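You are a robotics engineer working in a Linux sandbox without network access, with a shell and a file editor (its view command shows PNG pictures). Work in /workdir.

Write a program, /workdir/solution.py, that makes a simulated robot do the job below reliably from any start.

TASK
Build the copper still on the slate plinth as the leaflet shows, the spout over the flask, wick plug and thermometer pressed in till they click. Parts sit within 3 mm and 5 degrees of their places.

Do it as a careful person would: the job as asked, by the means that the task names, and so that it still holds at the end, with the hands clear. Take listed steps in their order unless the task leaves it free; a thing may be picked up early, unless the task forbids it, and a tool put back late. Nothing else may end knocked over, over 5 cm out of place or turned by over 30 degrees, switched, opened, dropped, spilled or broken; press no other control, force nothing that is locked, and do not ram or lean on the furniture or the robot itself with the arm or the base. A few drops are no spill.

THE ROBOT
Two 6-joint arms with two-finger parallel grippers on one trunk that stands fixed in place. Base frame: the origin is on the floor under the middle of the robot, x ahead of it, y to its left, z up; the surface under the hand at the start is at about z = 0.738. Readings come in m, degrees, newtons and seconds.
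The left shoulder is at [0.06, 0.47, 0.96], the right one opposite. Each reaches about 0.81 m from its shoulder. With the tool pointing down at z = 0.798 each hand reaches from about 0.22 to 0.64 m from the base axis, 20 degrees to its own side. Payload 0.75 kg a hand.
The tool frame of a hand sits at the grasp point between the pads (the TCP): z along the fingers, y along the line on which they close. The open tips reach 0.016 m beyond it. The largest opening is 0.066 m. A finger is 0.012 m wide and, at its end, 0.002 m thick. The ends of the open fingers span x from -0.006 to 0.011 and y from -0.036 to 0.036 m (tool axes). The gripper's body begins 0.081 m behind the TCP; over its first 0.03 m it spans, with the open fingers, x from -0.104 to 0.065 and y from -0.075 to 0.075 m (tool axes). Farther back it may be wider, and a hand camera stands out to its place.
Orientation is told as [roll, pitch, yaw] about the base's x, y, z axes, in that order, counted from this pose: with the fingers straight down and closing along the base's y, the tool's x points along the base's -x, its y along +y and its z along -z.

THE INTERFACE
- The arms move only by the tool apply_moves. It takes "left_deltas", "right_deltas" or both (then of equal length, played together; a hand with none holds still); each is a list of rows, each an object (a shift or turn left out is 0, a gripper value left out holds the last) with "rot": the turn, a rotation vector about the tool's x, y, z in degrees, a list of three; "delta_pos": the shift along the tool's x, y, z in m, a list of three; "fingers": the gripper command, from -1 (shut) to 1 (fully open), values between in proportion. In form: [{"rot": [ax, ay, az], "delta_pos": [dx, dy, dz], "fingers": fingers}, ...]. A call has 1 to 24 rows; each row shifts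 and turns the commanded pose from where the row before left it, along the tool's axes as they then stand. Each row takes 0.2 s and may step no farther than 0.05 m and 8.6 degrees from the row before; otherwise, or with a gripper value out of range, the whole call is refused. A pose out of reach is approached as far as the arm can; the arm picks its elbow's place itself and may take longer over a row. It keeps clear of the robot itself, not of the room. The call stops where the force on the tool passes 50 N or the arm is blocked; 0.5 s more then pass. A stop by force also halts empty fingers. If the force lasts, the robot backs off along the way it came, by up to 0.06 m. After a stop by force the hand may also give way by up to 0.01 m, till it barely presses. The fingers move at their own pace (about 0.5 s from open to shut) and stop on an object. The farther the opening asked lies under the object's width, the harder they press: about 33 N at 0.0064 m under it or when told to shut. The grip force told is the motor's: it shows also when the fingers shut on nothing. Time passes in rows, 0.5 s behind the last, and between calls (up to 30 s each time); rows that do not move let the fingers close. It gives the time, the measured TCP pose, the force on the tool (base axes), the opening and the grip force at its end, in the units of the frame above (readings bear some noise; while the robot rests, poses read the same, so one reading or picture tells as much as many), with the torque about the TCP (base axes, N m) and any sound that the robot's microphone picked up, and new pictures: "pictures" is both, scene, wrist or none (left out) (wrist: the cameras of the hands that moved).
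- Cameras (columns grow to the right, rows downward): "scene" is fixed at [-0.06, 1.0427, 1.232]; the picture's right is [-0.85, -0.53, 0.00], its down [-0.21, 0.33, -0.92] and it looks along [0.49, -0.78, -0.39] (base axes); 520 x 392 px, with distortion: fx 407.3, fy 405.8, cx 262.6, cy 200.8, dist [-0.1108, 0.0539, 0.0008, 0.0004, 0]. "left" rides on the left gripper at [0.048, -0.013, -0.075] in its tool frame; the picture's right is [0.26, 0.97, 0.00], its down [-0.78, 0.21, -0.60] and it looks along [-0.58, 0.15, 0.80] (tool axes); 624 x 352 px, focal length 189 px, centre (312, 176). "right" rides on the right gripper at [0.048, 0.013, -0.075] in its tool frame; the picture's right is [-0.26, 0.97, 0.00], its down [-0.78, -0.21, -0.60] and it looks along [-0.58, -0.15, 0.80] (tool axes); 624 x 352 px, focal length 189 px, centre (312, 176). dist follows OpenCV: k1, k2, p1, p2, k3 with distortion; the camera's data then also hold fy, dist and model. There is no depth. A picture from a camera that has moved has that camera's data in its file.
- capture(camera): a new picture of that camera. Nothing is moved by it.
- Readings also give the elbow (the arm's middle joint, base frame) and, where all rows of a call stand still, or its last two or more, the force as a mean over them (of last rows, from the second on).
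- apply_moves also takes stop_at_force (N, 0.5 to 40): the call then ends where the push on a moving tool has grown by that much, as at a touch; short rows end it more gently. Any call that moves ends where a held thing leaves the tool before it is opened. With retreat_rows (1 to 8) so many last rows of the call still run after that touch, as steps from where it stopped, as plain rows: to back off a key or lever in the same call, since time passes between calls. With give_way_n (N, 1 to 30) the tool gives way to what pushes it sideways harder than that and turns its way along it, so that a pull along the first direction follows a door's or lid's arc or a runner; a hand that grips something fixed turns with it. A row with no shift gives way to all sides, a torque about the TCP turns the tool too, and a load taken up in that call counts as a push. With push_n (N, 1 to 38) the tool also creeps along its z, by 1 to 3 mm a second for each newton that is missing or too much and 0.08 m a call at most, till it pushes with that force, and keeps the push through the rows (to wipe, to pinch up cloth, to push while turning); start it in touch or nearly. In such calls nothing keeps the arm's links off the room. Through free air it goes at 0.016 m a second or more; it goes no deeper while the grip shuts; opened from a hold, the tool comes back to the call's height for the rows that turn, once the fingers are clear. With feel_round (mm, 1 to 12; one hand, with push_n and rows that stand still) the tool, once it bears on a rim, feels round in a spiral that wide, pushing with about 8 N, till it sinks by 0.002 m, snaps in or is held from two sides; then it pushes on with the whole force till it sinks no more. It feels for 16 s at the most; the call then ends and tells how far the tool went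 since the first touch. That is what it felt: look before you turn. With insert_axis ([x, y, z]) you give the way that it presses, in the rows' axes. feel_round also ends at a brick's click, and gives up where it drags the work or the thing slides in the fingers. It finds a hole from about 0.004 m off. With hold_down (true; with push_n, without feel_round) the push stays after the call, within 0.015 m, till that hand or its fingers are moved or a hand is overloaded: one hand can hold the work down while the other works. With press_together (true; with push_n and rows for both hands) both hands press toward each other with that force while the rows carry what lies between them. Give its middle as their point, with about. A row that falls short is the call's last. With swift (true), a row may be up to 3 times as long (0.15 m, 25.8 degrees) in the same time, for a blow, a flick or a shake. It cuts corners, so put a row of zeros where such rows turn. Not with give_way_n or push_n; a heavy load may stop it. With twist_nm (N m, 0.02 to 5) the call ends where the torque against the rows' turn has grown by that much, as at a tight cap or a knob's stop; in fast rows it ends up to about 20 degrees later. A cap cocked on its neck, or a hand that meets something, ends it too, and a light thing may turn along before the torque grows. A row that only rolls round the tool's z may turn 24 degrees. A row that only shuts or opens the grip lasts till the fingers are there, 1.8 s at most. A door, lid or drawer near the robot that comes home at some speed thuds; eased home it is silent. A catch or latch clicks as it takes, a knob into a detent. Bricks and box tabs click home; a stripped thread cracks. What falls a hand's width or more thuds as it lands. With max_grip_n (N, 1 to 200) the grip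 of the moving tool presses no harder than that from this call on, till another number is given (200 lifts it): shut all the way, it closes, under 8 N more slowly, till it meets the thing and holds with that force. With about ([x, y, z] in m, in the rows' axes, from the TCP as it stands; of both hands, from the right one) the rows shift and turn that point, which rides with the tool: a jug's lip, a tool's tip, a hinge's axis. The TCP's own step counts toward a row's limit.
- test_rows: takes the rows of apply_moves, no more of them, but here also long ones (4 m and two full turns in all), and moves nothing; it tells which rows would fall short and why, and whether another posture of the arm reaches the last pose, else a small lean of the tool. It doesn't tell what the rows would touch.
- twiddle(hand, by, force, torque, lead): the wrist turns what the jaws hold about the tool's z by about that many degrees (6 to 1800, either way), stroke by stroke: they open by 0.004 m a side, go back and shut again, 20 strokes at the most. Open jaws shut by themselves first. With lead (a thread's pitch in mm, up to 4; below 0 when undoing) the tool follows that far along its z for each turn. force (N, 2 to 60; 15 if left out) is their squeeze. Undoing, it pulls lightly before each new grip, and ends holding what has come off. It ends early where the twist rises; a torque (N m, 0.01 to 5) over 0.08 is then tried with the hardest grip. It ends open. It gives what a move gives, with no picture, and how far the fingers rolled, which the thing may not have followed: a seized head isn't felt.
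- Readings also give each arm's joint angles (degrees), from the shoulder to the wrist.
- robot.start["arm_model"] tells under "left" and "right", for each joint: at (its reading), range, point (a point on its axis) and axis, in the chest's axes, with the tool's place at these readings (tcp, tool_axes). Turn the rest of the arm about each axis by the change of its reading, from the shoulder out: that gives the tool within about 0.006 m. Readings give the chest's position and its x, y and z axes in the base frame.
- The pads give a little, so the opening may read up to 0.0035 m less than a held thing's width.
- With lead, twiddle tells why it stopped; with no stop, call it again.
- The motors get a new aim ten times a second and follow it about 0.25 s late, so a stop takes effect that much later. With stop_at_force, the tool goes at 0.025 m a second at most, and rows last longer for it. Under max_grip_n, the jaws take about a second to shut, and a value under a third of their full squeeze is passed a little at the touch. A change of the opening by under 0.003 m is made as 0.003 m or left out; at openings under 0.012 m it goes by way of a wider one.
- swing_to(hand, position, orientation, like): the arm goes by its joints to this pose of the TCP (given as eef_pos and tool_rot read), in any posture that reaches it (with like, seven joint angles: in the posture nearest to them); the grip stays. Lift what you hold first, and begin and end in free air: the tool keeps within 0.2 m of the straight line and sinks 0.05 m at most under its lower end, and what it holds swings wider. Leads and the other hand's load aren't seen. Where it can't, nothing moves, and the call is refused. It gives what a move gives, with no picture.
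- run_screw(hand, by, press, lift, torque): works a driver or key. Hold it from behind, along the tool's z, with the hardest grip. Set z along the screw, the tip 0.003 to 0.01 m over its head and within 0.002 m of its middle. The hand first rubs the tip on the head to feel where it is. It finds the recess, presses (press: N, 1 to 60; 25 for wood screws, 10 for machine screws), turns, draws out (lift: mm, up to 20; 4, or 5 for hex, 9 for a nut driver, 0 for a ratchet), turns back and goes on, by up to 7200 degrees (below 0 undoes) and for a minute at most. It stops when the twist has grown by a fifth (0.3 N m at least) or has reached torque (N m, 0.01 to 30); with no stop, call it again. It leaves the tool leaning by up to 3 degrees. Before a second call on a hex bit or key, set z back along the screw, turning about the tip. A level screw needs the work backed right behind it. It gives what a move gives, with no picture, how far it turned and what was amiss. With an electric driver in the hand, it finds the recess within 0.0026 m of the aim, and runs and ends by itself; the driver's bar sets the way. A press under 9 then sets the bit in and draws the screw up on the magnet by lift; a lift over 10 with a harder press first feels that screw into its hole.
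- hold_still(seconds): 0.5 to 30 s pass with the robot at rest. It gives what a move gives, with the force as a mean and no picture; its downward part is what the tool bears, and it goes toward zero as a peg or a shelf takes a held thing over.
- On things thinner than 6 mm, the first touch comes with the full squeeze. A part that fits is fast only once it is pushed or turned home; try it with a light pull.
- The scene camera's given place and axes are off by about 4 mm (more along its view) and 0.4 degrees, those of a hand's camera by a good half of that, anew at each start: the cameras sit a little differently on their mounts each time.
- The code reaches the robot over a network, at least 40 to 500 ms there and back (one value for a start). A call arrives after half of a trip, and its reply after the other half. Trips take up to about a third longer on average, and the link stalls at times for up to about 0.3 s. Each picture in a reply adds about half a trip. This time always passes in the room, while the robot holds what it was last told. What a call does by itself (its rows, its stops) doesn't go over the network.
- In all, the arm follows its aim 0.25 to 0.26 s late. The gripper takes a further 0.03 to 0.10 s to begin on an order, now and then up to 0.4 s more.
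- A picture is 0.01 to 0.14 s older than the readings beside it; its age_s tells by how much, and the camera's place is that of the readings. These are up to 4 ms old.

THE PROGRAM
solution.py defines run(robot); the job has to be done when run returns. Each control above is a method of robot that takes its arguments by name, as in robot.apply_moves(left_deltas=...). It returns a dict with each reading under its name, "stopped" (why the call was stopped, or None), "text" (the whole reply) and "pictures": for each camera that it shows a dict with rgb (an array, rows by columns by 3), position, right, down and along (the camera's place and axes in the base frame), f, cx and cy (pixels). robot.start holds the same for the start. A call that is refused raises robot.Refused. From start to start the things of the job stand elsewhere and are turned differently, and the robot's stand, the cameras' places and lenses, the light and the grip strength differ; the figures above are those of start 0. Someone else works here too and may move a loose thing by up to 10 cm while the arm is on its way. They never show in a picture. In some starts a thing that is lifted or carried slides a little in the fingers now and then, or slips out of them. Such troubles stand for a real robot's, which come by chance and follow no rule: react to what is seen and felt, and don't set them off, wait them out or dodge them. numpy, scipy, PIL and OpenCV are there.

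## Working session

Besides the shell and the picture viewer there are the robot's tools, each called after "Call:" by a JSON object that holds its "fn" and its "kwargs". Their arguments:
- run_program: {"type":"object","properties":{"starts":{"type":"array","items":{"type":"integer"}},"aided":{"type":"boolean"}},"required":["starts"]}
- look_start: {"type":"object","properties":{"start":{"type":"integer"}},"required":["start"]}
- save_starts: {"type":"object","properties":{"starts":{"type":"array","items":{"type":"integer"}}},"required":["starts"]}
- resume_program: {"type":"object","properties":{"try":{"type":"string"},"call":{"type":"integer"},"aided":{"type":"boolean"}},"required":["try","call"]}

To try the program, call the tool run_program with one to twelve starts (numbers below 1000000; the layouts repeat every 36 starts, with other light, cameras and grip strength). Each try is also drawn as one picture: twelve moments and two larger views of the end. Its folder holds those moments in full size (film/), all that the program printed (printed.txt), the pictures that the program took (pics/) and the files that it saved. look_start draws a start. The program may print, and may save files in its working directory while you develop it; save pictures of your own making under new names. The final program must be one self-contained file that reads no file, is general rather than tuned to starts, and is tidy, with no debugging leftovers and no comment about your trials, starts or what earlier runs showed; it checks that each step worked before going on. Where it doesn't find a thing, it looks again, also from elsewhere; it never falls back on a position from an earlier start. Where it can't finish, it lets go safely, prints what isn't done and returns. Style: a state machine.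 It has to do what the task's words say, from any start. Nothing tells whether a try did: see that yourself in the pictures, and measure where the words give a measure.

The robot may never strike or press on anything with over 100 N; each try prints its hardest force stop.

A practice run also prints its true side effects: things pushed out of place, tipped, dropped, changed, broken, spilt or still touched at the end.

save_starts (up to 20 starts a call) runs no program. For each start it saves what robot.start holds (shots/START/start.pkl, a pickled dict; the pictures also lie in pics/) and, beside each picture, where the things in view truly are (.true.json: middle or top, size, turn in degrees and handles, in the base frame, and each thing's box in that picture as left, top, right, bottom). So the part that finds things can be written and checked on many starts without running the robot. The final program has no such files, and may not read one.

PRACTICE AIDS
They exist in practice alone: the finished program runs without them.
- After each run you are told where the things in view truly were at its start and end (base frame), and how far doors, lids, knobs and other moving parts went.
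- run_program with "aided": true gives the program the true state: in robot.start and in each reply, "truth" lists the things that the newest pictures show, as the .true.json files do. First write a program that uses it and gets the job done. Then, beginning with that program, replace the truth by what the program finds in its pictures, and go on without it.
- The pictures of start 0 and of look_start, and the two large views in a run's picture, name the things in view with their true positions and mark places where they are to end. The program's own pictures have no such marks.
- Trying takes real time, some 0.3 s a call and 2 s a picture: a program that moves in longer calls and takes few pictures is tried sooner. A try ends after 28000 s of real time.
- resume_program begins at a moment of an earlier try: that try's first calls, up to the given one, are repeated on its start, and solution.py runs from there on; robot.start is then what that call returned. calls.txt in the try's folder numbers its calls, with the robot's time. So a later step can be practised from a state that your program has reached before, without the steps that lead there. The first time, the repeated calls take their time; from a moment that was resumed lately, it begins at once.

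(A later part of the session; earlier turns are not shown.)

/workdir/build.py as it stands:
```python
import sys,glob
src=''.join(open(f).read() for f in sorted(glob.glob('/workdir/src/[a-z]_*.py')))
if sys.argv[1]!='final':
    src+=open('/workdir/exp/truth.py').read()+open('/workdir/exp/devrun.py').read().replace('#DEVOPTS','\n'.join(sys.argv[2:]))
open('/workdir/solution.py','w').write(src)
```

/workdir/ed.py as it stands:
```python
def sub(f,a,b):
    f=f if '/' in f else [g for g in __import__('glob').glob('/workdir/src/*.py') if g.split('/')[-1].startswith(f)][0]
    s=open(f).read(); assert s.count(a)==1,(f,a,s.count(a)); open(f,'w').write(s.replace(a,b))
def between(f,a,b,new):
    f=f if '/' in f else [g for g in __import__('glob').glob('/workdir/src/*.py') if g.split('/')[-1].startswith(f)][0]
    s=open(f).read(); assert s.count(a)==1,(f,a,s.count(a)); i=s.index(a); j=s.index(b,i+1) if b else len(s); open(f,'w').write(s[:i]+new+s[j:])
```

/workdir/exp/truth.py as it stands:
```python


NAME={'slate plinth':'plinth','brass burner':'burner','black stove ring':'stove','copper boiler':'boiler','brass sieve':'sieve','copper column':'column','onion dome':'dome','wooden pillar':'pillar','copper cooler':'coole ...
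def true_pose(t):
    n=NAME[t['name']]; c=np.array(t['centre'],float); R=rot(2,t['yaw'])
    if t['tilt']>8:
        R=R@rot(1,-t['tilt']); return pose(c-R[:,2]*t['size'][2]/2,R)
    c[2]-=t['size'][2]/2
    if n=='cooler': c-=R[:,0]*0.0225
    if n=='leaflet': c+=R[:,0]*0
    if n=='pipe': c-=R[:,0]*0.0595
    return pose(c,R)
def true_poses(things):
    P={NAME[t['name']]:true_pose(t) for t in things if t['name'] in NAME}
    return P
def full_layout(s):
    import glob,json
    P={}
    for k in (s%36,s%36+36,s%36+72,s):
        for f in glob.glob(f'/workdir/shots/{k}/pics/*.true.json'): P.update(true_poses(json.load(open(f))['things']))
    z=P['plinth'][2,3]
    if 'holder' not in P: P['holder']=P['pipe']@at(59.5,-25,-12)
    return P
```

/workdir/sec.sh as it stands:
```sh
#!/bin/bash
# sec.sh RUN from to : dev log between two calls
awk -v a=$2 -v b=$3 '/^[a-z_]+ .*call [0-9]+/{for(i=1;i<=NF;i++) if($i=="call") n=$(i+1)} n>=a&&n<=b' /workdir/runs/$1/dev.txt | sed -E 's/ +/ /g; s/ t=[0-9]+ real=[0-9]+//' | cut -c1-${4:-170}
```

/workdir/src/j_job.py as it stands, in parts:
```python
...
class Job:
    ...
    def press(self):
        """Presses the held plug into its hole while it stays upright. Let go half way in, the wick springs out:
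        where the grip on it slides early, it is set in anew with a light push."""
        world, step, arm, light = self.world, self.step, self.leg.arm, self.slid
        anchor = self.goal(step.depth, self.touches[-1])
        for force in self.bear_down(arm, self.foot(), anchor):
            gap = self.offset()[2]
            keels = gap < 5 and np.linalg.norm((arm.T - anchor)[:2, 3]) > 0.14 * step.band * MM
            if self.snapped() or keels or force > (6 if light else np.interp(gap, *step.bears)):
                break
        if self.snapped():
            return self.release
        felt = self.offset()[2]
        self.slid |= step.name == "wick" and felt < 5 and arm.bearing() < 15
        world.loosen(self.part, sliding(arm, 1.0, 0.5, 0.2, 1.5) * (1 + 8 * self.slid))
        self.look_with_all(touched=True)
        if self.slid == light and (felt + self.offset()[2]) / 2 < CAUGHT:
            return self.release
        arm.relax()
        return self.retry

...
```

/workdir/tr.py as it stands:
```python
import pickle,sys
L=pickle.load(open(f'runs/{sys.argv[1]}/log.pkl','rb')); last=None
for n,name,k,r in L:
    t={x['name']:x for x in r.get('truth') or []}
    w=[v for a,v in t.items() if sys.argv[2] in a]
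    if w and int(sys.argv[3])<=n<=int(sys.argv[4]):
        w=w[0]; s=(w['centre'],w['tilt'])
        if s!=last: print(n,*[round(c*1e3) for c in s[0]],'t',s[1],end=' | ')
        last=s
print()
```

```bash
cd /workdir && sed -n 288,360p src/j_job.py; cat src/h_plan.py
```

```text
        self.home, plinth.moved = self.home if plinth.moved else plinth.local, True
        start, end, lag = arm.T, self.target() @ inv(plinth.T) @ arm.T, np.zeros(3)
        for share in (0.25, 0.5, 0.75, 0.95, 1.0):
            hold, goal = inv(arm.T) @ plinth.T, blend(start, end, share)
            arm.line(shifted(goal, lag), pace=0.15, learn=False)
            lag = np.clip(lag + (goal - arm.T)[:3, 3] * [1, 1, 0], -0.022, 0.022)
            T = arm.T @ hold
            world.put(plinth, pose(np.r_[T[:2, 3], world.floor], rot(2, heading(T[:3, 0]))), scatter(3, 0.02, 0.1, 2.5))
            self.see_part(arm, scatter(8, 0, 0, 6))
        arm.relax()
        arm.grip(open_for(step))
        world.loosen(plinth, scatter(1, 0, 0, 1))
        arm.line(shifted(arm.T, 0.04 * UP), pace=0.3)
        self.see_part(arm, scatter(8, 0, 0, 6))
        return self.choose

    def poise(self):
        """Holds the open fingers just over the part, till it is seen to stay under them."""
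        step, part, arm = self.step, self.part, self.leg.arm
        near = (pick_rise(step, part.T) - 0.016) * UP
        arm.line(shifted(part.T @ self.leg.grip, near))
        self.see_part(arm, scatter(8, 0, 0, 5))
        for _ in range(4):
            before = part.body.middle
            arm.settle(shifted(part.T @ self.leg.grip, near), pad_point(step), 0.8, 2.0, 1.2)
            self.see_part(arm, scatter(8, 0, 0, 5))
            if np.linalg.norm(part.body.middle - before) < MM:
                break
        return self.grasp

    def grasp(self):
        """Brings the open fingers down round the part and shuts them; if they land on it, begins anew."""
        world, step, part, arm = self.world, self.step, self.part, self.leg.arm
        pad, goal, part.moved = pad_point(step), part.T @ self.leg.grip, True
        arm.line(shifted(goal, 0.002 * UP), pace=0.3)
        if (arm.T - goal)[2, 3] > 0.005 and all(arm.sink(pad, (arm.T - goal)[2, 3] - 0.004) for _ in range(2)):
            arm.line(shifted(goal, pick_rise(step, part.T) * UP), pace=0.3)
            world.loosen(part, scatter(3, 0, 0, 5))
            return self.choose
        arm.settle(goal, pad, 1.0, 0.9, 1.0, tries=8)
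        self.shut()
        self.pushes = 0
        world.take(arm, part)
        if not step.endwise:
            world.square(arm, pad)
        return self.lift

    def lift(self):
        """Lifts the part and sees how it sits in the fingers."""
        arm, rise = self.leg.arm, seat_rise if self.misplacement()[0] < 10 else pick_rise
        arm.line(shifted(arm.T, rise(self.step, self.part.T) * UP))
        self.world.look(arm)
        return self.heave if self.part.shape.radius > 0.045 and lever(arm.angles) > 0.53 and self.stalls() else self.carry

    def stalls(self):
        """Tries whether the shoulder is too weak to lift the arm as it stands."""
        arm, start = self.leg.arm, self.leg.arm.angles
        return self.go_to_any(self.space(arm), [start - [0, 2.9, 0, 0, 0, 0]]) and arm.angles[1] > start[1] - 1.4

    def heave(self):
        """Raises a big part on the stretched arm, with the hand tucked in as far as the shoulder needs it."""
        arm, start, space = self.leg.arm, self.leg.arm.angles, self.space(self.leg.arm)
        tucked = np.r_[start[:2], 22, start[3], math.copysign(100, start[4]), start[5]]
        self.go(arm, tucked)
        if self.stalls():
            folds = (tucked + [waist, 0, elbow, 0, 18 * (start[4] > 0), 0] for elbow in (20, 12, 0) for waist in (0, 12, -12, 24, -24))
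            self.go_to_any(space, (q for q in folds if space.gaps(np.linspace(tucked, q, 25)).min() > 0.012), 0.3)
        self.go(arm, arm.angles - [0, 35, 0, 0, 0, 0])
        self.world.look(arm)
        return self.carry

    def target(self):
        leg = self.leg


# ---------------------------------------------------------------- keeping clear

PLATFORM = np.array([(-1.0, -1.0, 0.0), (0.175, 1.0, 0.84)])
SHOULDER_RADIUS = 0.095
FAR = 0.03
PUSHING_OPENING = 0.011
DRAG_RADIUS = 0.088     # the mean distance of the plinth's friction from its middle


class Space:
    """What one arm, with its fingers so far open, has to keep clear of."""

    def __init__(self, world, arm, opening, bodies, load=None, partner_at=()):
        self.arm, self.bodies, self.floor, self.ground = arm, bodies, world.floor, world.ground
        self.points = np.vstack(both_fingers(FINGER_POINTS, opening))
        if load:
            points = load.shape.points
            self.points = np.vstack([self.points, apply(inv(arm.T) @ load.T, points[::1 + len(points) // 90])])
        partner, self.partner = world.other(arm), np.zeros((0, 4))
        fingers = np.vstack(both_fingers(np.array([(3, 4, 4), (0, 10, -22), (0, 15, -55)]) * MM, partner.opening))
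        for q in partner_at:
            self.partner = np.vstack([self.partner, np.column_stack(partner.body_balls(q)),
                                      np.c_[apply(forward(partner.shoulder, q), fingers), [0.016, 0.022, 0.03] * 2]])

    def gaps(self, q):
        """For each row of joint angles the distance to each obstacle, up to FAR."""
        T = forward(self.arm.shoulder, q)
        middles, radii = self.arm.body_balls(q)
        points = np.concatenate([self.points @ np.swapaxes(T[:, :3, :3], 1, 2) + T[:, None, :3, 3], middles], 1)
        radii = np.r_[np.zeros(len(self.points)), radii + 4 * MM] * np.ones((len(q), 1))
        as_read = points + (forward(SHOULDER[self.arm.hand], q - self.arm.bias) - T)[:, None, :3, 3]    # where the robot takes them to be
        columns = [points[..., 2] - self.floor - radii, box_distance(points, *PLATFORM) - radii,
                   box_distance(as_read, *PLATFORM) - radii - 6 * MM,
                   (np.linalg.norm(points - self.arm.shoulder, axis=2) - radii)[:, :-4] - SHOULDER_RADIUS]
        spots, radii = points.reshape(-1, 3), radii.ravel()
        if self.ground:
            columns.append(self.ground.distance(spots) - radii)
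        if len(self.partner):
            columns.append((cdist(spots, self.partner[:, :3]) - self.partner[:, 3]).min(1) - radii - 0.012)
        spans = cdist(spots, np.reshape([body.middle for body in self.bodies], (-1, 3))) - radii[:, None]
        for body, span in zip(self.bodies, spans.T):
            gap = np.full(len(spots), FAR)
            k = np.flatnonzero(span < body.shape.radius + FAR)
            gap[k] = body.shape.distance(apply(inv(body.T), spots[k]), radii[k] + FAR) - radii[k]
            columns.append(gap)
        return np.minimum(np.stack([c.reshape(len(q), -1).min(1) for c in columns], 1), FAR)

    def route(self, goal, care=1.0):
        """Joint angles to pass, in straight joint moves, from where the arm stands to the goal, if there is a way.

        The clearance that is kept goes with care."""
        arm, ends = self.arm, np.array([self.arm.angles, goal])
        poses, end_gaps = forward(arm.shoulder, ends), self.gaps(ends)
        nodes = list(ends)
        for q, T in zip(ends, poses):
            back = unit((arm.shoulder - T[:3, 3]) * [1, 1, 0])
            moves = [(4, 0), (8, 0), (13, 0), (19, 0), (26, 0), (5, 5), (10, 5), (17, 8), (25, 10), (3, 12), (12, 16)]
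            nodes += list(arm.solve_near(np.array([shifted(T, (a * UP + b * back) / 100) for a, b in moves]), q))
            for wrist in (ends[0, 3:], ends[1, 3:], (0, 45, ends[0, 5]), (0, 45, ends[1, 5])):
                nodes += [np.r_[q[0], -25, 105, wrist], np.r_[q[0], -20, 70, wrist]]
        nodes = np.array([q for q in nodes if np.isfinite(q).all()])

        def clear(qs):
            T = forward(arm.shoulder, qs)
            away = cdist(T[:, :3, 3], poses[:, :3, 3]) + 0.001 * np.abs(qs[:, None, 3:] - ends[:, 3:]).max(2)
            need = np.minimum((np.minimum(0.7 * end_gaps, end_gaps - MM) + 0.15 * care * away[..., None]).min(1), 0.022 * care)
            return (self.gaps(qs) >= need).all(1)

        nodes = nodes[np.r_[True, True, clear(nodes[2:])]]
        spans = np.abs(nodes[:, None] - nodes) * [1.0, 1.0, 0.7, 0.35, 0.35, 0.25]
        costs, tested = np.linalg.norm(spans, axis=2) + 8.0, set()
        costs += 60.0 * (nodes[:, None, 4] * nodes[:, 4] < 0) * (1 + 2 * (np.minimum(
            *np.meshgrid(*[forward(arm.shoulder, nodes)[:, 2, 3]] * 2)) < self.floor + 0.25))
        while True:
            lengths, before = dijkstra(costs, indices=1, return_predecessors=True)
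            if not np.isfinite(lengths[0]):
                return None
            path = [0]
            while path[-1] != 1:
                path.append(before[path[-1]])
            for i, j in zip(path, path[1:]):
                if (i, j) not in tested:
                    tested.add((i, j))
                    if not clear(np.linspace(nodes[i], nodes[j], 4 + int(spans[i, j].sum() / 1.5))[1:-1]).all():
                        costs[i, j] = costs[j, i] = np.inf
                        break
            else:
                return nodes[path[1:]]


def strain(arm, q):
    """The cost of joint angles near their limits, a stretched elbow, a straight wrist or a shunned posture."""
    shunned = sum(4 * np.exp(-np.sum((q - bad) ** 2, -1) / 20 ** 2) for bad in arm.shunned)
    q = q - arm.bias
    room = np.minimum(q - Q_LOW, Q_HIGH - q) / [15, 12, 22, 25, 12, 20]
    room = np.concatenate([room, (np.abs(q[..., 4:5]) - 7) / 25], -1)
    return np.where((room > 0).all(-1), (2.5 * np.maximum(1 - room, 0) ** 2).sum(-1) + shunned, np.inf)


# ---------------------------------------------------------------- choosing grips and ways

PITCHES = np.array([-115, -100, -88, -76, -66, -56, -45, -30, -15, 0, 12, 24, 36, 46, 55, 63, 70, 77, 84, 92, 100, 115, 130, 142, 155])
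TURNS = np.r_[0:360:15, 7, 22, 158, 173, 187, 202, 338, 353]


def grips(step):
    """Tool poses in the part's frame, by pitch about the line of the pads and turn about the part's axis."""
    R = rot(2, TURNS)[None] @ (rot(0, np.array([90, -90])) if step.endwise else rot(1, 180 - PITCHES))[:, None]
    G = np.zeros(R.shape[:2] + (4, 4))
    G[..., :3, :3], G[..., 3, 3] = R, 1.0
    G[..., :3, 3] = (step.band * UP - R @ pad_point(step) / MM) * MM
    return G


def pad_point(step):
    """Where the part's axis passes between the pads, in the tool frame."""
    return np.array([3.6 - 0.07 * step.reach, 0, 16 - step.reach]) * MM


def open_for(step):
    return min(WIDEST, (step.width + step.play) * MM)


def levelled(step, T, arm):
    """The same pose of a round part, told with its y axis level and, if it stands, across the arm."""
    if step.keyed:
        return T
    level = np.cross(UP, T[:3, 2] if abs(T[2, 2]) < 0.97 else T[:3, 3] - arm.shoulder)
    return T @ pose(rotation=rot(2, heading(T[:3, :3].T @ level) - 90))


def rate(space, tools, rise):
    """Cost and joint angles (for both ways of the wrist) of tool poses that are reached from above."""
    arm = space.arm
    qs = [arm.solve(tools + np.outer([0, 0, s * rise, 0], [0, 0, 0, 1])) for s in (0, 0.35, 1)]
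    lean = np.degrees(np.arccos(np.clip(-tools[..., 2, 2], -1, 1)))
    cost = strain(arm, qs[0]) + 0.5 * strain(arm, qs[2]) + (lean[..., None] / 55) ** 2
    cost[~(np.ptp(qs, axis=0).max(-1) < 40)] = np.inf
    for q, least in zip(qs, (1.0 * MM, 1.0 * MM, 6 * MM)):
        k = np.isfinite(cost)
        if k.any():
            gaps = space.gaps(q[k])
            crowding = (1.2 * np.maximum(1 - gaps / 0.016, 0) ** 3).sum(1)
            cost[k] += np.where(gaps.min(1) > least, crowding, np.inf)
    return cost, qs[0]


@dataclass
class Leg:
    """One move of a part by one arm."""
    step: Step
    arm: Arm
    cost: float = np.inf
    grip: np.ndarray = None         # the tool's pose in the part's frame
    pick: np.ndarray = None         # joint angles at the pick
    place: np.ndarray = None        # and at the goal
    onto: Thing = None              # what the part is put on
    goal: np.ndarray = None         # its pose on that, unless it goes to its seat

    @property
    def final(self):
        return self.goal is None


def pick_rise(step, T=np.eye(4)):
    """From how high the fingers come down on the part at that pose."""
    top = (SHAPES[step.name].points @ T[2, :3]).max()
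    return top + (step.reach + 22.5 - step.band * T[2, 2]) * MM


def seat_rise(step, T):
    return max((step.depth + step.over + 26) * MM, pick_rise(step, T))


def pair(step, arm, picks, places):
    """The best pick and place that share a grip."""
    (c0, q0), (c1, q1) = picks, places
    best = Leg(step, arm)
    risks = step.risk + 3.0 * (step.name == "pipe") * np.cos(np.radians(TURNS)) ** 2     # it can swing between the pads
    for p in range(len(c0)):
        a, b = np.argwhere(np.isfinite(c0[p])), np.argwhere(np.isfinite(c1[p]))
        if len(a) and len(b):
            qa, qb = q0[p][tuple(a.T)], q1[p][tuple(b.T)]
            cost = c0[p][tuple(a.T)][:, None] + 1.3 * c1[p][tuple(b.T)] + 1.5 * (a[:, 1:] != b[:, 1]) + risks[a[:, :1]]
            cost += cdist(qa[:, 3:], qb[:, 3:], "cityblock") / 250 + np.abs(qa[:, 3:] - REST[3:]).sum(1)[:, None] / 400
            if step.keyed:
                cost[a[:, :1] != b[:, 0]] = np.inf
            i, j = np.unravel_index(np.argmin(cost), cost.shape)
            if cost[i, j] < best.cost:
                best = Leg(step, arm, cost[i, j], grips(step)[p, a[i, 0]], qa[i], qb[j])
    return best


def room(world, points, *without):
    """How far the table is free round each point, but for some things."""
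    taken = np.vstack([apply(b.T, b.shape.points[::3]) for b in world.bodies(*without)])
    return np.minimum(cKDTree(taken[:, :2]).query(points[:, :2])[0], world.ground.room_at(points))


def free_spots(world, step, count=7):
    """Places on the table, within reach of both arms, where the part can be put down."""
    thing = world.things[step.name]
    spots = np.stack(np.meshgrid(np.arange(0.23, 0.62, 0.015), np.arange(-0.33, 0.34, 0.015), [world.floor]), -1).reshape(-1, 3)
    free = room(world, spots, thing) - thing.shape.high[1]
    reach = np.max([np.linalg.norm((spots - arm.shoulder)[:, :2], axis=1) for arm in world.arms], axis=0)
    merit = np.where(free > 0.018, np.minimum(free, max(0.05, thing.shape.radius)) - 0.3 * reach, -np.inf)
    chosen = []
    while len(chosen) < count and np.isfinite(merit.max()):
        chosen.append(spots[np.argmax(merit)])
        merit[np.linalg.norm(spots - chosen[-1], axis=1) < 0.055] = -np.inf
    return chosen


def rests(world, step):
    """Poses in which the part stays put on its way, each with what it then rests on."""
    thing, holder, ways = world.things[step.name], world.things["holder"], [np.eye(4)] * (step.name != "pipe")
    if step.name == "pipe" or step.clicks or not upright(thing.T):
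        ways += [way for way in resting_poses(step.name) if -0.55 < way[2, 2] < 0.1]
    turns = [pose(rotation=R) for R in rot(2, np.arange(0, 360, 30))]
    ways = [each @ way for way in ways for each in (turns[::2] if step.keyed or not upright(way) else turns[:1])]
    places = [(holder.T @ PIPE_IN_HOLDER @ each, holder) for each in turns[2:-1] if step.name == "pipe" and holder.known]
    for T, onto in places + [(shifted(way, spot), world.table) for way, spot in product(ways, free_spots(world, step))]:
        if upright(T) and not step.keyed or room(world, apply(T, thing.shape.points[::5]), thing, onto).min() > 0.018:
            yield T, onto


def seat_pose(world, step):
    """Where the part is to sit, on the parts as they stand."""
    things = world.things
    T = pose((things[step.base].T @ step.seat)[:3, 3], things["plinth"].T[:3, :3])
    if step.name == "pipe":
        span = apply(things["coil"].T, [0, 0, 0.094]) - T[:3, 3]
        T[:3, :3] = rot(2, heading(span))
        T[:3, 3] += T[:3, 0] * (np.linalg.norm(span[:2]) - PIPE_SPAN * MM) / 2
    return T


def drawn_place(world, step):
    """Where the leaflet has the part, on the plinth as it stands."""
    below = next((other for other in STEPS if other.name == step.base), None)
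    return (drawn_place(world, below) if below else world.things["plinth"].T) @ step.seat


def options(world, step, T, rise, others):
    """For each arm the costs and joint angles of all grips on the part at that pose, among the other bodies."""
    bodies = others + [world.things[step.name].body.at(T)]
    return [rate(Space(world, arm, open_for(step), bodies), levelled(step, T, arm) @ grips(step), rise) for arm in world.arms]


def foreseen(world, step, done):
    """The bodies round the step's part as they will stand when some other steps are done."""
    places = {other.name: drawn_place(world, other) for other in done if not world.things[other.name].built}
    return [body.at(places.get(body.name, body.T)) for body in world.bodies(world.things[step.name])]


def plan(world, step, aside=False):
    """The next leg of a part's way to its seat: straight there, or aside to a spot where it is gripped anew."""
    thing = world.things[step.name]
    kinds = step.kinds(head_down=thing.T[2, 2] < -0.9)
    now, then = world.bodies(thing), foreseen(world, step, STEPS[:ORDER[step.name]])
    seat = drawn_place(world, step) if aside else seat_pose(world, step)

    def rated(T, rise, others):
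        return [options(world, kind, T, rise(kind, T), others) for kind in kinds]

    def best(picks, places):
        return min((pair(kind, arm, a, b) for kind, *both in zip(kinds, picks, places)
                    for arm, a, b in zip(world.arms, *both)), key=lambda each: each.cost)

    def by_grip(costs):
        return np.concatenate([kind.risk / 2 + cost.min(2 if step.keyed else (1, 2)).ravel()
                               for kind, both in zip(kinds, costs) for cost, _ in both])

    picks, seats = rated(thing.T, pick_rise, now), rated(seat, seat_rise, then)
    legs = [] if aside else [replace(best(picks, seats), onto=world.things[step.base])]
    stops = [(rest, onto, rated(rest, pick_rise, now)) for rest, onto in rests(world, step)] if aside or legs[0].cost > 6 else []
    if stops:
        tolls = np.array([7.0 if step.keyed and not upright(rest) else 1.5 for rest, _, _ in stops])
        onward = np.array([best(rated(rest, pick_rise, then) if aside else there, seats).cost for rest, _, there in stops])
        holds = np.array([by_grip(there) for _, _, there in stops])
        hops = np.array([(hold + holds).min(1) for hold in holds]) + tolls + 3
        for _ in range(2):
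            onward = np.minimum(onward, (hops + onward).min(1))
        for (rest, onto, there), further in zip(stops, tolls + onward):
            leg = best(picks, there)
            legs.append(replace(leg, cost=0.55 * leg.cost + further, onto=onto, goal=inv(onto.T) @ rest))
    leg = min(legs, key=lambda each: each.cost, default=None)
    if leg is None or not np.isfinite(leg.cost):
        raise Trouble(f"no grip takes the {step.name} to its place")
    leg.grip = inv(thing.T) @ levelled(step, thing.T, leg.arm) @ leg.grip
    return leg


def piles(world):
    """Each tall part that is built in, the latest first, with the parts that stand on it."""
    built = [world.things[step.name] for step in STEPS[ORDER["pillar"]:] if world.things[step.name].built and not step.clicks]
    return [[thing for thing in built[k:] if thing.name == "pipe" or np.linalg.norm((thing.T - built[k].T)[:2, 3]) < 0.01]
            for k in reversed(range(len(built)))]


def in_the_way(world, step):
    """Other steps whose parts have to go aside now: they hem in a part, or the growing still will hem them in."""
    def pick_cost(each, others):
        return min(20.0, *(cost.min() for kind in each.kinds()[1:]
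                           for cost, _ in options(world, kind, world.things[kind.name].T, pick_rise(kind), others)))

    part = world.things[step.name]
    cost = pick_cost(step, world.bodies(part))
    for later in STEPS[ORDER[step.name] + 1:] + [step]:
        thing = world.things[later.name]
        if not thing.known or thing.built:
            continue
        if cost > 9 and pick_cost(step, world.bodies(part, thing)) < cost - 6:
            yield later
        elif pick_cost(later, foreseen(world, later, STEPS[:ORDER[later.name]])) > 9:
            now = pick_cost(later, world.bodies(thing))
            if pick_cost(later, foreseen(world, later, [step])) > now + 1:
                yield later
            elif now > 19:
                yield from (STEPS[ORDER[pile[-1].name]] for pile in piles(world) if pick_cost(later, world.bodies(thing, *pile)) < 9)


def flat(points):
    """The x and y of points as complex numbers."""
    return points[..., 0] + 1j * points[..., 1]


def towed(places, rings, shifts):
    """The plinth's places (middle and direction, both flat) after each ring was pulled by each shift; it trails behind."""
    middle, way, rings = places[..., 0, None, None], places[..., 1, None, None], rings[:, None]
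    pin = middle + rings * way + shifts
    for _ in range(6):
        way = way * np.exp(1j * (shifts / way).imag * rings / (DRAG_RADIUS ** 2 + rings ** 2) / 6)
    return np.stack([pin - rings * way, way], -1)


def plan_tow(world, home):
    """The first of one or two legs that bring the plinth's rings into better reach, if that is worth it.

    The plinth stays near its home pose."""
    plinth, rings = world.things["plinth"], np.array([tow.seat[0, 3] for tow in TOWS])
    now, home, outline = flat(plinth.T.T[[3, 0]]), flat(home.T[[3, 0]]), flat(plinth.shape.solids[0].creases[::5])

    def hardship(places, leeway=1.0):
        reach = np.min([abs(places[..., :1] + places[..., 1:] * rings - flat(arm.shoulder)) for arm in world.arms], axis=0)
        reach[..., 0] += 0.04 * ramp(reach[..., 0] - reach[..., 1], 0.085, 0.12)    # the hand has to come round the pillar
        strayed = np.maximum(abs(places[..., 0] - home[0]) / 0.044, abs(np.angle(places[..., 1] / home[1], True)) / 26)
        return np.where(strayed > leeway, np.inf, np.sum((np.maximum(reach - [0.62, 0.63, 0.64], 0) / 0.02) ** 2, -1))

    def room_round(places):
        points = places[..., :1] + places[..., 1:] * outline
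        return room(world, np.c_[points.real.ravel(), points.imag.ravel(), np.zeros(points.size)], plinth).reshape(points.shape)

    def fits(places):
        return (room_round(places) > np.minimum(room_round(now) - 0.002, 0.012)).all(-1)

    picks = [[rate(Space(world, arm, open_for(tow), world.bodies()), plinth.T @ tow.seat @ grips(tow), pick_rise(tow))
              for arm in world.arms] for tow in TOWS]
    handy = np.array([[cost.min() < 5.5 for cost, _ in both] for both in picks])
    firsts = towed(now, rings, 0.08 * flat(disc(33)))
    which, shift = np.nonzero(handy.any(1)[:, None] & np.isfinite(hardship(firsts)) & fits(firsts) & fits((firsts + now) / 2))
    firsts, shifts = firsts[which, shift], 0.08 * flat(disc(11))
    seconds = towed(firsts, rings[handy.any(1)], shifts)
    costs = hardship(seconds) + 4 * (shifts != 0) + 0.02 * hardship(firsts)[:, None, None]
    worth = costs < hardship(now, 1.08) - (3 if plinth.moved else 10)
    worth[worth] = fits(seconds[worth])
    costs = costs.min((1, 2), where=worth, initial=np.inf)
    for k in np.argsort(costs)[:min(np.isfinite(costs).sum(), 30)]:
        tow, (middle, way) = TOWS[which[k]], firsts[k]
        goal = pose([middle.real, middle.imag, world.floor], rot(2, np.angle(way, True)))
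        for arm, pick in compress(zip(world.arms, picks[which[k]]), handy[which[k]]):
            space = Space(world, arm, open_for(tow), world.bodies(plinth))
            leg = pair(tow, arm, pick, rate(space, goal @ tow.seat @ grips(tow), pick_rise(tow)))
            if np.isfinite(leg.cost) and np.abs(leg.place - leg.pick).max() < 60:
                return replace(leg, grip=tow.seat @ leg.grip, onto=world.table, goal=inv(world.table.T) @ goal)
    return None


def plan_carry(world, step, arm, goal, rise):
    """The turn about its axis with which the held part is best put at the goal, and the joint angles there."""
    thing = arm.load
    hold, across = inv(thing.local), (inv(goal) @ levelled(step, goal, arm))[:3, 1]
    spins = [0.0] if step.keyed else np.arange(0, 360, 7.5) + heading(across) - heading(hold[:3, 1])
    spins = np.array([pose(rotation=rot(2, a)) for a in spins])
    space = Space(world, arm, open_for(step), world.bodies(thing))
    cost, q = rate(space, goal @ spins @ hold, rise)
    cost = cost + np.abs(q - arm.angles)[..., 3:].sum(-1) / 300 + 1.2 * (q[..., 4] * arm.angles[4] < 0)
    i, j = np.unravel_index(np.argmin(np.nan_to_num(cost, nan=np.inf)), cost.shape)
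    if not np.isfinite(cost[i, j]):
        raise Trouble(f"the {step.name} can't be set down as it is held")
    return spins[i], q[i, j]


def plan_push(world, step):
    """The arm and the joint angles with which the finger tips best press on a plug's head."""
    tools = seat_pose(world, step) @ grips(replace(step, band=step.head + step.depth, reach=0))
    rated = [(arm, *rate(Space(world, arm, PUSHING_OPENING, world.bodies(world.things[step.name])), tools, 0.03))
             for arm in world.arms]
    arm, cost, q = min(rated, key=lambda each: each[1].min())
    if not np.isfinite(cost.min()):
        raise Trouble(f"no hand can press on the {step.name}")
    return arm, q.reshape(-1, 6)[cost.argmin()]


def viewpoints(space, point, slant, others):
    """Joint angles and places from which an arm's camera sees a point, best first.

    It should look down by about slant, and another way than from the other places."""
    arm = space.arm
    d, high, around, roll = (a.ravel() for a in np.meshgrid(
        [0.15, 0.18, 0.22, 0.27, 0.33, 0.4, 0.48], [10, 22, 35, 50, 65, 78], np.arange(0, 360, 18), [0, -35, 35, 90, -90, 140, 220]))
    R = rot(2, around) @ rot(1, 90 + high) @ rot(2, 90 + roll)
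    cameras = np.tile(np.eye(4), (len(d), 1, 1))
    cameras[:, :3, :3], cameras[:, :3, 3] = R @ rot(0, -20), point - d[:, None] * R[:, :, 2]
    q = arm.solve(cameras @ inv(arm.camera.local))
    cost = d / 0.07 + ((high - slant) / 30) ** 2
    for eye in others:
        alike = R[:, :, 2] @ unit(point - eye)
        cost += 1.2 * (R[:, :2, 2] @ unit((point - eye)[:2])) ** 2 + 3.0 * ramp(alike, 0.8, 1.0)
    cost = cost[:, None] + strain(arm, q) + np.abs(q[..., 3:] - REST[3:]).sum(-1) / 150 + 2.0 * (q[..., 4] < 0)
    order = np.argsort(np.nan_to_num(cost, nan=np.inf).ravel())[:np.isfinite(cost).sum()]
    for start in range(0, min(len(order), 800), 80):
        batch = order[start:start + 80]
        for k in batch[space.gaps(q.reshape(-1, 6)[batch]).min(1) > 0.024]:
            yield q.reshape(-1, 6)[k], cameras[k // 2, :3, 3]
```

```bash
cd /workdir && cat > e.py <<'E'
from ed import *
sub('j_','force > (6 if light','force > (3.5 if light')
E
python e.py && python build.py dev "DEV['stop']=('stove','approach')" "DEV['resume']='/workdir/runs/056_start216/ck/ck_310_press.pkl'" "DEV['once']=1"; ls runs/056_start216/ck | grep 310; ls runs/065_start223/ck | tail -8; cat ck.py
```

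```text
ck_310_press.pkl
ground_1118.pkl
ground_336.pkl
ground_342.pkl
ground_393.pkl
ground_400.pkl
ground_407.pkl
ground_52.pkl
ground_59.pkl
from ov import *
import types
class U(pickle.Unpickler):
    def find_class(s,m,n): return globals()[n] if n in('Job','World','Arm','Thing','Step','Leg','Ground','Body','Shape','Lathe','Block') else super().find_class(m,n)
def ck(run,n,name='*'):
    f=sorted(glob.glob(f'/workdir/runs/{run}/ck/ck_{n}_{name}.pkl'))[0]; J,name,truth,g=U(open(f,'rb')).load()
    for k,t in J.world.things.items(): t.shape=SHAPES[k]; t.found=getattr(t,"found",t.known)
    for a in J.world.arms: a.shunned=getattr(a,"shunned",[]); a.adrift=getattr(a,"adrift",False); a.rounding=getattr(a,"rounding",np.eye(4))
    J.world.ground=g and U(open(os.path.join(os.path.dirname(f),os.path.basename(g)),'rb')).load(); J.truth=truth
    return J
ST={s.name:s for s in STEPS}
def gmap(W):
    G=W.ground; im=np.dstack([G.room*0,np.minimum(G.room*4000,120),G.height*850]).astype(np.uint8)
    for b in W.bodies():
        c=np.round((apply(b.T,b.shape.points)-G.origin)/CELL).astype(int); im[c[:,0],c[:,1]]=255,200,200
    return im[::-1,::-1].copy()
if __name__=='__main__':
    mont([label(gmap(ck(*a.split(':')).world),a) for a in sys.argv[1:]],3,'v/o.png',1.4)
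```

Call:
{"fn": "resume_program", "kwargs": {"try": "056_start216", "call": 310, "aided": true}}

```text
start 216: the program ran to its end; ended at 655 s after 33 calls; force stops 0; side effects: none; picture: runs/074_start216/film.png
truly, at the start (base frame, m): slate plinth middle [0.447, 0.115, 0.751], turned -83.0 degrees; brass burner middle [0.295, 0.131, 0.752], turned -52.0 degrees; black stove ring middle [0.443, 0.381, 0.767], turned 27.0 degrees; copper boiler middle [0.438, 0.53, 0.778], turned -123.0 degrees; brass sieve middle [0.538, 0.298, 0.755], turned -127.0 degrees; copper column middle [0.307, 0.298, 0.763], turned 91.0 degrees; onion dome middle [0.3, 0.399, 0.77], turned 26.0 degrees; wooden pillar middle [0.319, -0.113, 0.779], turned 178.0 degrees; copper cooler middle [0.266, 0.009, 0.779], turned 108.0 degrees; cooling coil middle [0.357, -0.198, 0.785], turned -99.0 degrees; receiving flask middle [0.436, -0.308, 0.769], turned 161.0 degrees; swan neck pipe middle [0.63, -0.15, 0.79], turned -77.0 degrees; wick plug middle [0.558, -0.162, 0.755], turned -29.0 degrees; round thermometer middle [0.613, -0.029, 0.751], turned -104.0 degrees; leaflet middle [0.664, 0.532, 0.87], turned -83.0 degrees; knurled spindle middle [0.341, 0.636, 0.788], turned -83.0 degrees
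truly, at the end (base frame, m): slate plinth middle [0.446, 0.115, 0.751], turned -83.0 degrees; brass burner middle [0.437, 0.199, 0.772], turned -32.0 degrees; black stove ring middle [0.443, 0.381, 0.767], turned 27.0 degrees; copper boiler middle [0.438, 0.53, 0.778], turned -123.0 degrees; brass sieve middle [0.538, 0.298, 0.755], turned -127.0 degrees; copper column middle [0.307, 0.298, 0.763], turned 91.0 degrees; onion dome middle [0.3, 0.399, 0.77], turned 26.0 degrees; wooden pillar middle [0.45, 0.08, 0.799], turned -161.0 degrees; copper cooler middle [0.266, 0.009, 0.779], turned 108.0 degrees; cooling coil middle [0.357, -0.198, 0.785], turned -99.0 degrees; receiving flask middle [0.458, 0.007, 0.789], turned -170.0 degrees; swan neck pipe middle [0.63, -0.15, 0.79], turned -77.0 degrees; wick plug middle [0.817, 0.111, 0.747], turned 23.0 degrees; round thermometer middle [0.613, -0.029, 0.751], turned -104.0 degrees; pipe holder middle [0.606, -0.156, 0.771], turned -77.0 degrees; leaflet middle [0.664, 0.532, 0.87], turned -83.0 degrees
Not in place: wick, stove, boiler, sieve, column, dome, cooler, coil, pipe, thermometer
VERDICT wick 402.0 z-30.5 t90 y0; stove 181.8 z-19.5 t0 y0; boiler 330.6 z-69.5 t0 y-0; sieve 142.1 z-130.0 t0 y-0; column 162.1 z-139.5 t0 y0; dome 241.4 z-179.5 t0 y0; cooler 200.1 z-94.2 t0 y-169; coil 293.5 z-104.2 t0 y-0; pipe 343.0 z-178.5 t0 y6; thermometer 289.1 z-259.5 t0 y-0;
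```

```bash
cd /workdir && python wr.py wick 074; ./ds.sh 074_start216
```

```text
074 216 lean2 8t3:0 7t3:2-7 |7t3 |-43t98 |-44t90
== 074_start216
retr@322 t90 s400.6z-31 p402.0 e0.8 <TROUBLE 340 check the wick has not stayed where it was put> <Not in place: wick, stove, boiler, sieve, column, dome, cooler, coil, > <VERDICT wick 402.0 z-30.5 t90 y0; stove 181.8 z-19.5 t0 y0; boiler 330.6 z-69.5 t0 y-0; sieve 142.1 z-130.0 t0 y-0; column 162.1 z-139.5 t0 y0; dome 241.4 z-179.5 t0 y0; >
```

```bash
cd /workdir && cat src/c_parts.py
```

```text
# ---------------------------------------------------------------- the kit (sizes in mm)

BROWN, BRASS, BLACK, GREY, WHITE, TABLE = range(6)
SLAB, BURNER_RING, PILLAR_RING, FLASK_RING, PIPE_SPAN = 20.0, -85.0, 35.0, 108.0, 120.0


def at(x=0.0, y=0.0, z=0.0, rotation=None):
    return pose(np.array([x, y, z]) * MM, rotation)


def hoop(stuff, inner, outer, low, high, frame=None, **edges):
    return Lathe(stuff, [(inner, low), (outer, low), (outer, high), (inner, high), (inner, low)], frame, **edges)


SHAPES = {
    "plinth": Shape(Block(GREY, (-150, -59.7, 0.2), (150, 59.7, SLAB)),
                    *[hoop(BRASS, r, r + 3.1, SLAB + 0.3, 25.5, at(x))
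                      for x, r in ((BURNER_RING, 22.7), (PILLAR_RING, 25.0), (FLASK_RING, 22.2))]),
    "holder": Shape(Block(BROWN, (-100, -50, 0), (100, 50, 6)),
                    *[hoop(BROWN, r - 5, r, 6, top, at(x, y))
                      for x, y, r, top in ((-60, 25, 10, 66), (60, 25, 10, 19.5), (-45, -28, 11, 17.3), (35, -28, 8.8, 21.7))]),
    "burner": Shape(Lathe(BRASS, [(0, 0), (21, 0), (21, 18.3), (18.2, 22.8), (9.6, 24), (9.6, 28), (6.9, 28), (5.9, 26.6),
                                  (5.9, 16), (0, 16)])),
    "flask": Shape(Lathe(GREY, [(0, 0), *curve((20.6, 0), (21.3, 7), (20.8, 15), (16.1, 29), (11.7, 43), (10.9, 52),
                                               (12.3, 62)), (0, 62)])),
    "pillar": Shape(Lathe(BROWN, [(0, 0), (24.1, 0), (24.1, 9), (13.9, 19.6), (13.9, 62.8), (26, 70.1), (26, 82),
                                  (20.8, 82), (20.8, 74.2), (0, 74.2)])),
    "wick": Shape(Lathe(BRASS, [(0, 0), (3.8, 0), (5.4, 1.2), (5.4, 8.3), (9.55, 8.3), (9.55, 17.4), (8, 18.6), (0, 18.6)]),
                  Lathe(WHITE, [(0, 18.6), (3.1, 18.6), (3.1, 26), (0, 26)]), spacing=1.5),
    "stove": Shape(hoop(BLACK, 27.1, 30.1, 0, 11.6), hoop(BLACK, 27.2, 30, 44, 58),
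                   hoop(BLACK, 27.7, 29.4, 11.6, 44, rims=False, limbs=False)),
    "boiler": Shape(Lathe(BROWN, [(0, 0), (25.5, 0), (25.5, 7.9),
                                  *curve((33.4, 7.9), (40.5, 19), (42, 32), (36, 50), (26.1, 60.1), pieces=3),
                                  (26.1, 80), (24.3, 80), (24.3, 59.6), (19.2, 59.6), (19.2, 10), (0, 10)])),
    "sieve": Shape(Lathe(BRASS, [(0, 0), (22.5, 0), (22.5, 2), (2.6, 2), (2.6, 22.4), (6.1, 22.4), (6.1, 33.2), (4.7, 34.8),
                                 (0, 34.8)]), spacing=2),
    "column": Shape(Lathe(BROWN, [(20.4, 0), (22.6, 0), (22.6, 9.8), (26, 9.8), (26, 50), (24, 50), (24, 11), (20.4, 11),
                                   (20.4, 0)])),
    "dome": Shape(Lathe(BROWN, [(0, 0), (22.8, 0), (22.8, 9.9),
                                 *curve((26.5, 9.9), (30, 23.5), (25.3, 36), (15.1, 45), (9, 50.1), pieces=3),
                                 (9, 64), (5.7, 64), (5.7, 50), (0, 50)])),
    "cooler": Shape(Lathe(BROWN, [(0, 0), (19.3, 0), (19.3, 8.2), (29.6, 8.2), (29.6, 79), (30.6, 81), (30.6, 83),
                                   (28.3, 83), (28.3, 10.5), (0, 10.5)]),
                    rod(BRASS, 2.2, (29.6, 0, 21), (71.7, 0, 18.2)), rod(BRASS, 2.2, (71.7, 0, 18.2), (73.4, 0, 6.5))),
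    "coil": Shape(hoop(BROWN, 21.8, 26, 0, 57),
                  Lathe(BRASS, [(0, 74), (8.9, 74), (8.9, 94), (5.7, 94), (5.7, 80), (0, 80)])),
    "pipe": Shape(Lathe(BRASS, [(0, 44), (2.9, 44), (3.9, 45), (3.9, 54), (8.8, 54), (8.8, 82), (4.2, 82), (4.2, 68), (0, 68)]),
                  rod(BRASS, 6.4, (8, 0, 62), (16.3, 0, 62)),
                  *[rod(BROWN, 5.7, a, b) for a, b in pairwise([(16.3, 0, 62.3), (47, 0, 65.6), (52, 0, 65.4), (110.7, 0, 48.7),
                                                                (117.1, 0, 43.9), (120, 0, 37.1), (120, 0, 18.5)])],
                  Lathe(BRASS, [(0, 0), (2.9, 0), (3.9, 1), (3.9, 10.3), (7.2, 10.3), (7.2, 18.5), (0, 18.5)], at(PIPE_SPAN))),
    "thermometer": Shape(Lathe(GREY, [(0, 0), (2.9, 0), (2.9, 15), (16, 15), (16, 25), (15.1, 26.7), (0, 26.7)]),
                         Lathe(WHITE, [(0, 26), (14, 26), (14, 26.8), (0, 26.8)], rims=False, limbs=False), spacing=2),
}
KEYED = ("plinth", "holder", "cooler", "pipe")       # the things that are not round
SPOUT = Shape(*SHAPES["cooler"].solids[1:])
PIPE_IN_HOLDER = at(-60, 25, 12)
PIPE_FEET = np.array([(0, 0, 44), (PIPE_SPAN, 0, 0)]) * MM


@dataclass
class Step:
    """One step of the leaflet: where a part goes and how it is held."""
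    name: str
    base: str               # the part that it sits on
    seat: np.ndarray        # its pose on that part
    depth: float            # how far it goes down into its seat
    over: float             # how far it goes down past other parts before that
    width: float            # its width where it is gripped
    band: float             # the height at which it is gripped
    reach: float            # how far the finger tips go past that place
    brim: float             # the highest place at which it can be gripped
    keyed: bool = False     # its turn about the upright matters
    head: float = 0.0       # of a plug that clicks in: the height at which it is pressed,
    bears: tuple = ()       # and gaps over its seat, with the force (N) up to which the gripping fingers press it at each
    settling: float = 0.6   # how far it moves away from the arm as it is set down and loaded
    play: float = 16.0      # by how much the open fingers are wider than it
    risk: float = 0.0       # what the planner charges for this grip
    endwise: bool = False   # the fingers close along its axis

    @property
    def clicks(self):
        return self.head > 0

    def kinds(self, head_down=False):
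        """The step with each of its grips: the usual one, one that needs less room and, of a lying plug, one by its ends."""
        length = SHAPES[self.name].high[2] / MM
        sparing = replace(self, band=2 * self.band - self.brim if head_down else self.brim, reach=3, play=8, risk=4.0)
        by_ends = replace(self, width=length, band=length / 2, reach=5, play=12, risk=5.0, endwise=True)
        return [self, sparing] + [by_ends] * self.clicks


STEPS = [
    Step("burner", "plinth", at(BURNER_RING, 0, SLAB), 7, 0, 42, 15, 4, 15.5),
    Step("flask", "plinth", at(FLASK_RING, 0, SLAB), 7, 0, 23, 54, 9, 57),
    Step("pillar", "plinth", at(PILLAR_RING, 0, SLAB), 7, 0, 52, 76, 12, 78),
    Step("wick", "burner", at(z=20), 8, 0, 19, 15.3, 4, 14.8, play=11,
         head=18.6, bears=([-0.5, 0.5, 6.6, 7.6], [0, 30, 30, 8])),
    Step("stove", "plinth", at(BURNER_RING, 0, SLAB), 7, 39, 60, 51, 12, 54),
    Step("boiler", "stove", at(z=50), 8, 0, 52, 71, 8, 76),
    Step("sieve", "boiler", at(z=60), 20, 0, 12, 29, 8, 31),
    Step("column", "boiler", at(z=70), 10, 15, 52, 38, 14, 46),
    Step("dome", "column", at(z=40), 10, 0, 18, 58, 6, 60),
    Step("cooler", "pillar", at(z=74.2), 8, 0, 60, 66, 14, 75, keyed=True),
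    Step("coil", "cooler", at(z=10.5), 72.5, 0, 18, 86, 8, 90, settling=1.0),
    Step("pipe", "dome", at(z=10), 10, 0, 18, 76.5, 5, 78, keyed=True, settling=1.1),
    Step("thermometer", "pipe", at(z=69.5), 12.5, 0, 32, 20.5, 9, 21.5, head=26.7, bears=([4.3, 6.3], [0, 12])),
]
ORDER = {step.name: number for number, step in enumerate(STEPS)}
# The plinth can be towed by any of its rings; here the seat is that ring's place.
TOWS = [Step("plinth", "table", at(x), 0, 0, width, 27, 2.5, 27, keyed=True)
        for x, width in ((BURNER_RING, 51), (PILLAR_RING, 56.6), (FLASK_RING, 50.6))]
```

```bash
cd /workdir && ./sec.sh 074_start216 310 345 200; python tr.py 074_start216 "wick plug" 310 345 | head -50
```

```text
press wick call 310
 push 311 at [-0.8 -0.1 6.2] F 7.9 8.1
 push 312 at [0.1 0. 4.3] F 10.5 10.0
 push 313 at [-0.6 0.3 3.7] F 11.0 9.6
 push 314 at [-1.3 1.2 3.1] F 6.7 5.4
 push 315 at [-1.9 1.6 3.1] F 10.3 9.9
 push 316 at [-1.7 1.5 2.9] F 12.7 12.4
 push 317 at [-1.6 1.5 2.6] F 12.7 12.4
 push 318 at [-1.4 1.5 0.9] F 13.0 13.0
 push 319 at [-2.6 1.7 -2.1] F 11.4 10.8
 look 320 l 0.3s burn(0.58,156,13) wick(0.62,71,4) wick(0.63,72,3) | err vs burn [-0.5 1. -1.5] tilt 2.4/[4]
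 look 321 r 0.2s burn(0.47,74,1) | err vs burn [-0.4 0.9 -1.6] tilt 2.4/[4]
retry wick call 322
 look 324 l 0.3s burn(0.58,150,1) wick(0.61,72,0) wick(0.62,71,0) | err vs burn [ 0.9 -0.4 -1.9] tilt 0.5/[2]
 look 325 r 0.2s burn(0.43,99,0) | err vs burn [ 1. -0.4 -1.8] tilt 0.5/[2]
insert wick call 325
 look 328 l 0.3s burn(0.62,166,0) wick(0.62,71,0) wick(0.64,69,0) | err vs burn [ 0.3 0.6 -1.7] tilt 0.5/[2]
 look 329 r 0.2s burn(0.43,90,0) | err vs burn [ 0.3 0.6 -1.7] tilt 0.5/[2]
 settle 0x [ 0.4 -0.4 0.7] [-0.1 -0.4 -0.4]
 sink 333 True 1.2,-0.5,11.3(F1.0) 0.6,-0.3,10.4(o0.17 F1.3) -1.4,1.1,7.0(o0.15 F-0.9) -1.9,1.7,6.1(o0.28 F1.3) -1.8,1.6,6.0(o0.53 F6.7)
press wick call 333
 look 334 l 0.3s burn(0.61,130,1) wick(0.62,73,0) wick(0.62,72,0) | err vs burn [ 0.4 0.4 -0.9] tilt 1.1/[3]
 look 335 r 0.2s burn(0.5,68,0) | err vs burn [ 0.5 0.4 -0.8] tilt 1.1/[3]
release wick call 335
check wick call 338
 look 339 l 0.2s burn(0.62,187,8) wick(0.25,112,5) | err vs burn [-391.9 83.1 33.8] tilt 0.1/[90]
 look 340 r 0.1s burn(0.46,92,0) wick(0.13,62,1) | err vs burn [-391.9 83.1 33.9] tilt 0.1/[90]
 true seat wick [90] [130.1 378.9 -31. ] pl [130.6 380.2 -30.5] est [-0.6 -0.6 3.4]
TROUBLE 340 check the wick has not stayed where it was put
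Not in place: wick, stove, boiler, sieve, column, dome, cooler, coil, pipe, thermometer
VERDICT wick 402.0 z-30.5 t90 y0; stove 181.8 z-19.5 t0 y0; boiler 330.6 z-69.5 t0 y-0; sieve 142.1 z-130.0 t0 y-0; column 162.1 z-139.5 t0 y0; dome 241.4 z-179.5 t0 y0; cooler 200.1 z-94.2 t0 y-169; 
311 437 198 797 t 2 | 312 438 198 797 t 4 | 313 438 199 796 t 4 | 314 437 199 797 t 4 | 315 436 200 797 t 4 | 316 437 200 797 t 4 | 317 437 200 796 t 4 | 318 437 200 796 t 5 | 319 437 200 796 t 4 | 322 437 200 797 t 4 | 323 433 198 810 t 2 | 326 437 199 805 t 2 | 327 437 198 804 t 2 | 330 436 198 803 t 2 | 331 435 200 799 t 3 | 332 434 200 798 t 3 | 337 612 143 748 t 98 | 338 817 111 747 t 90 | 
```

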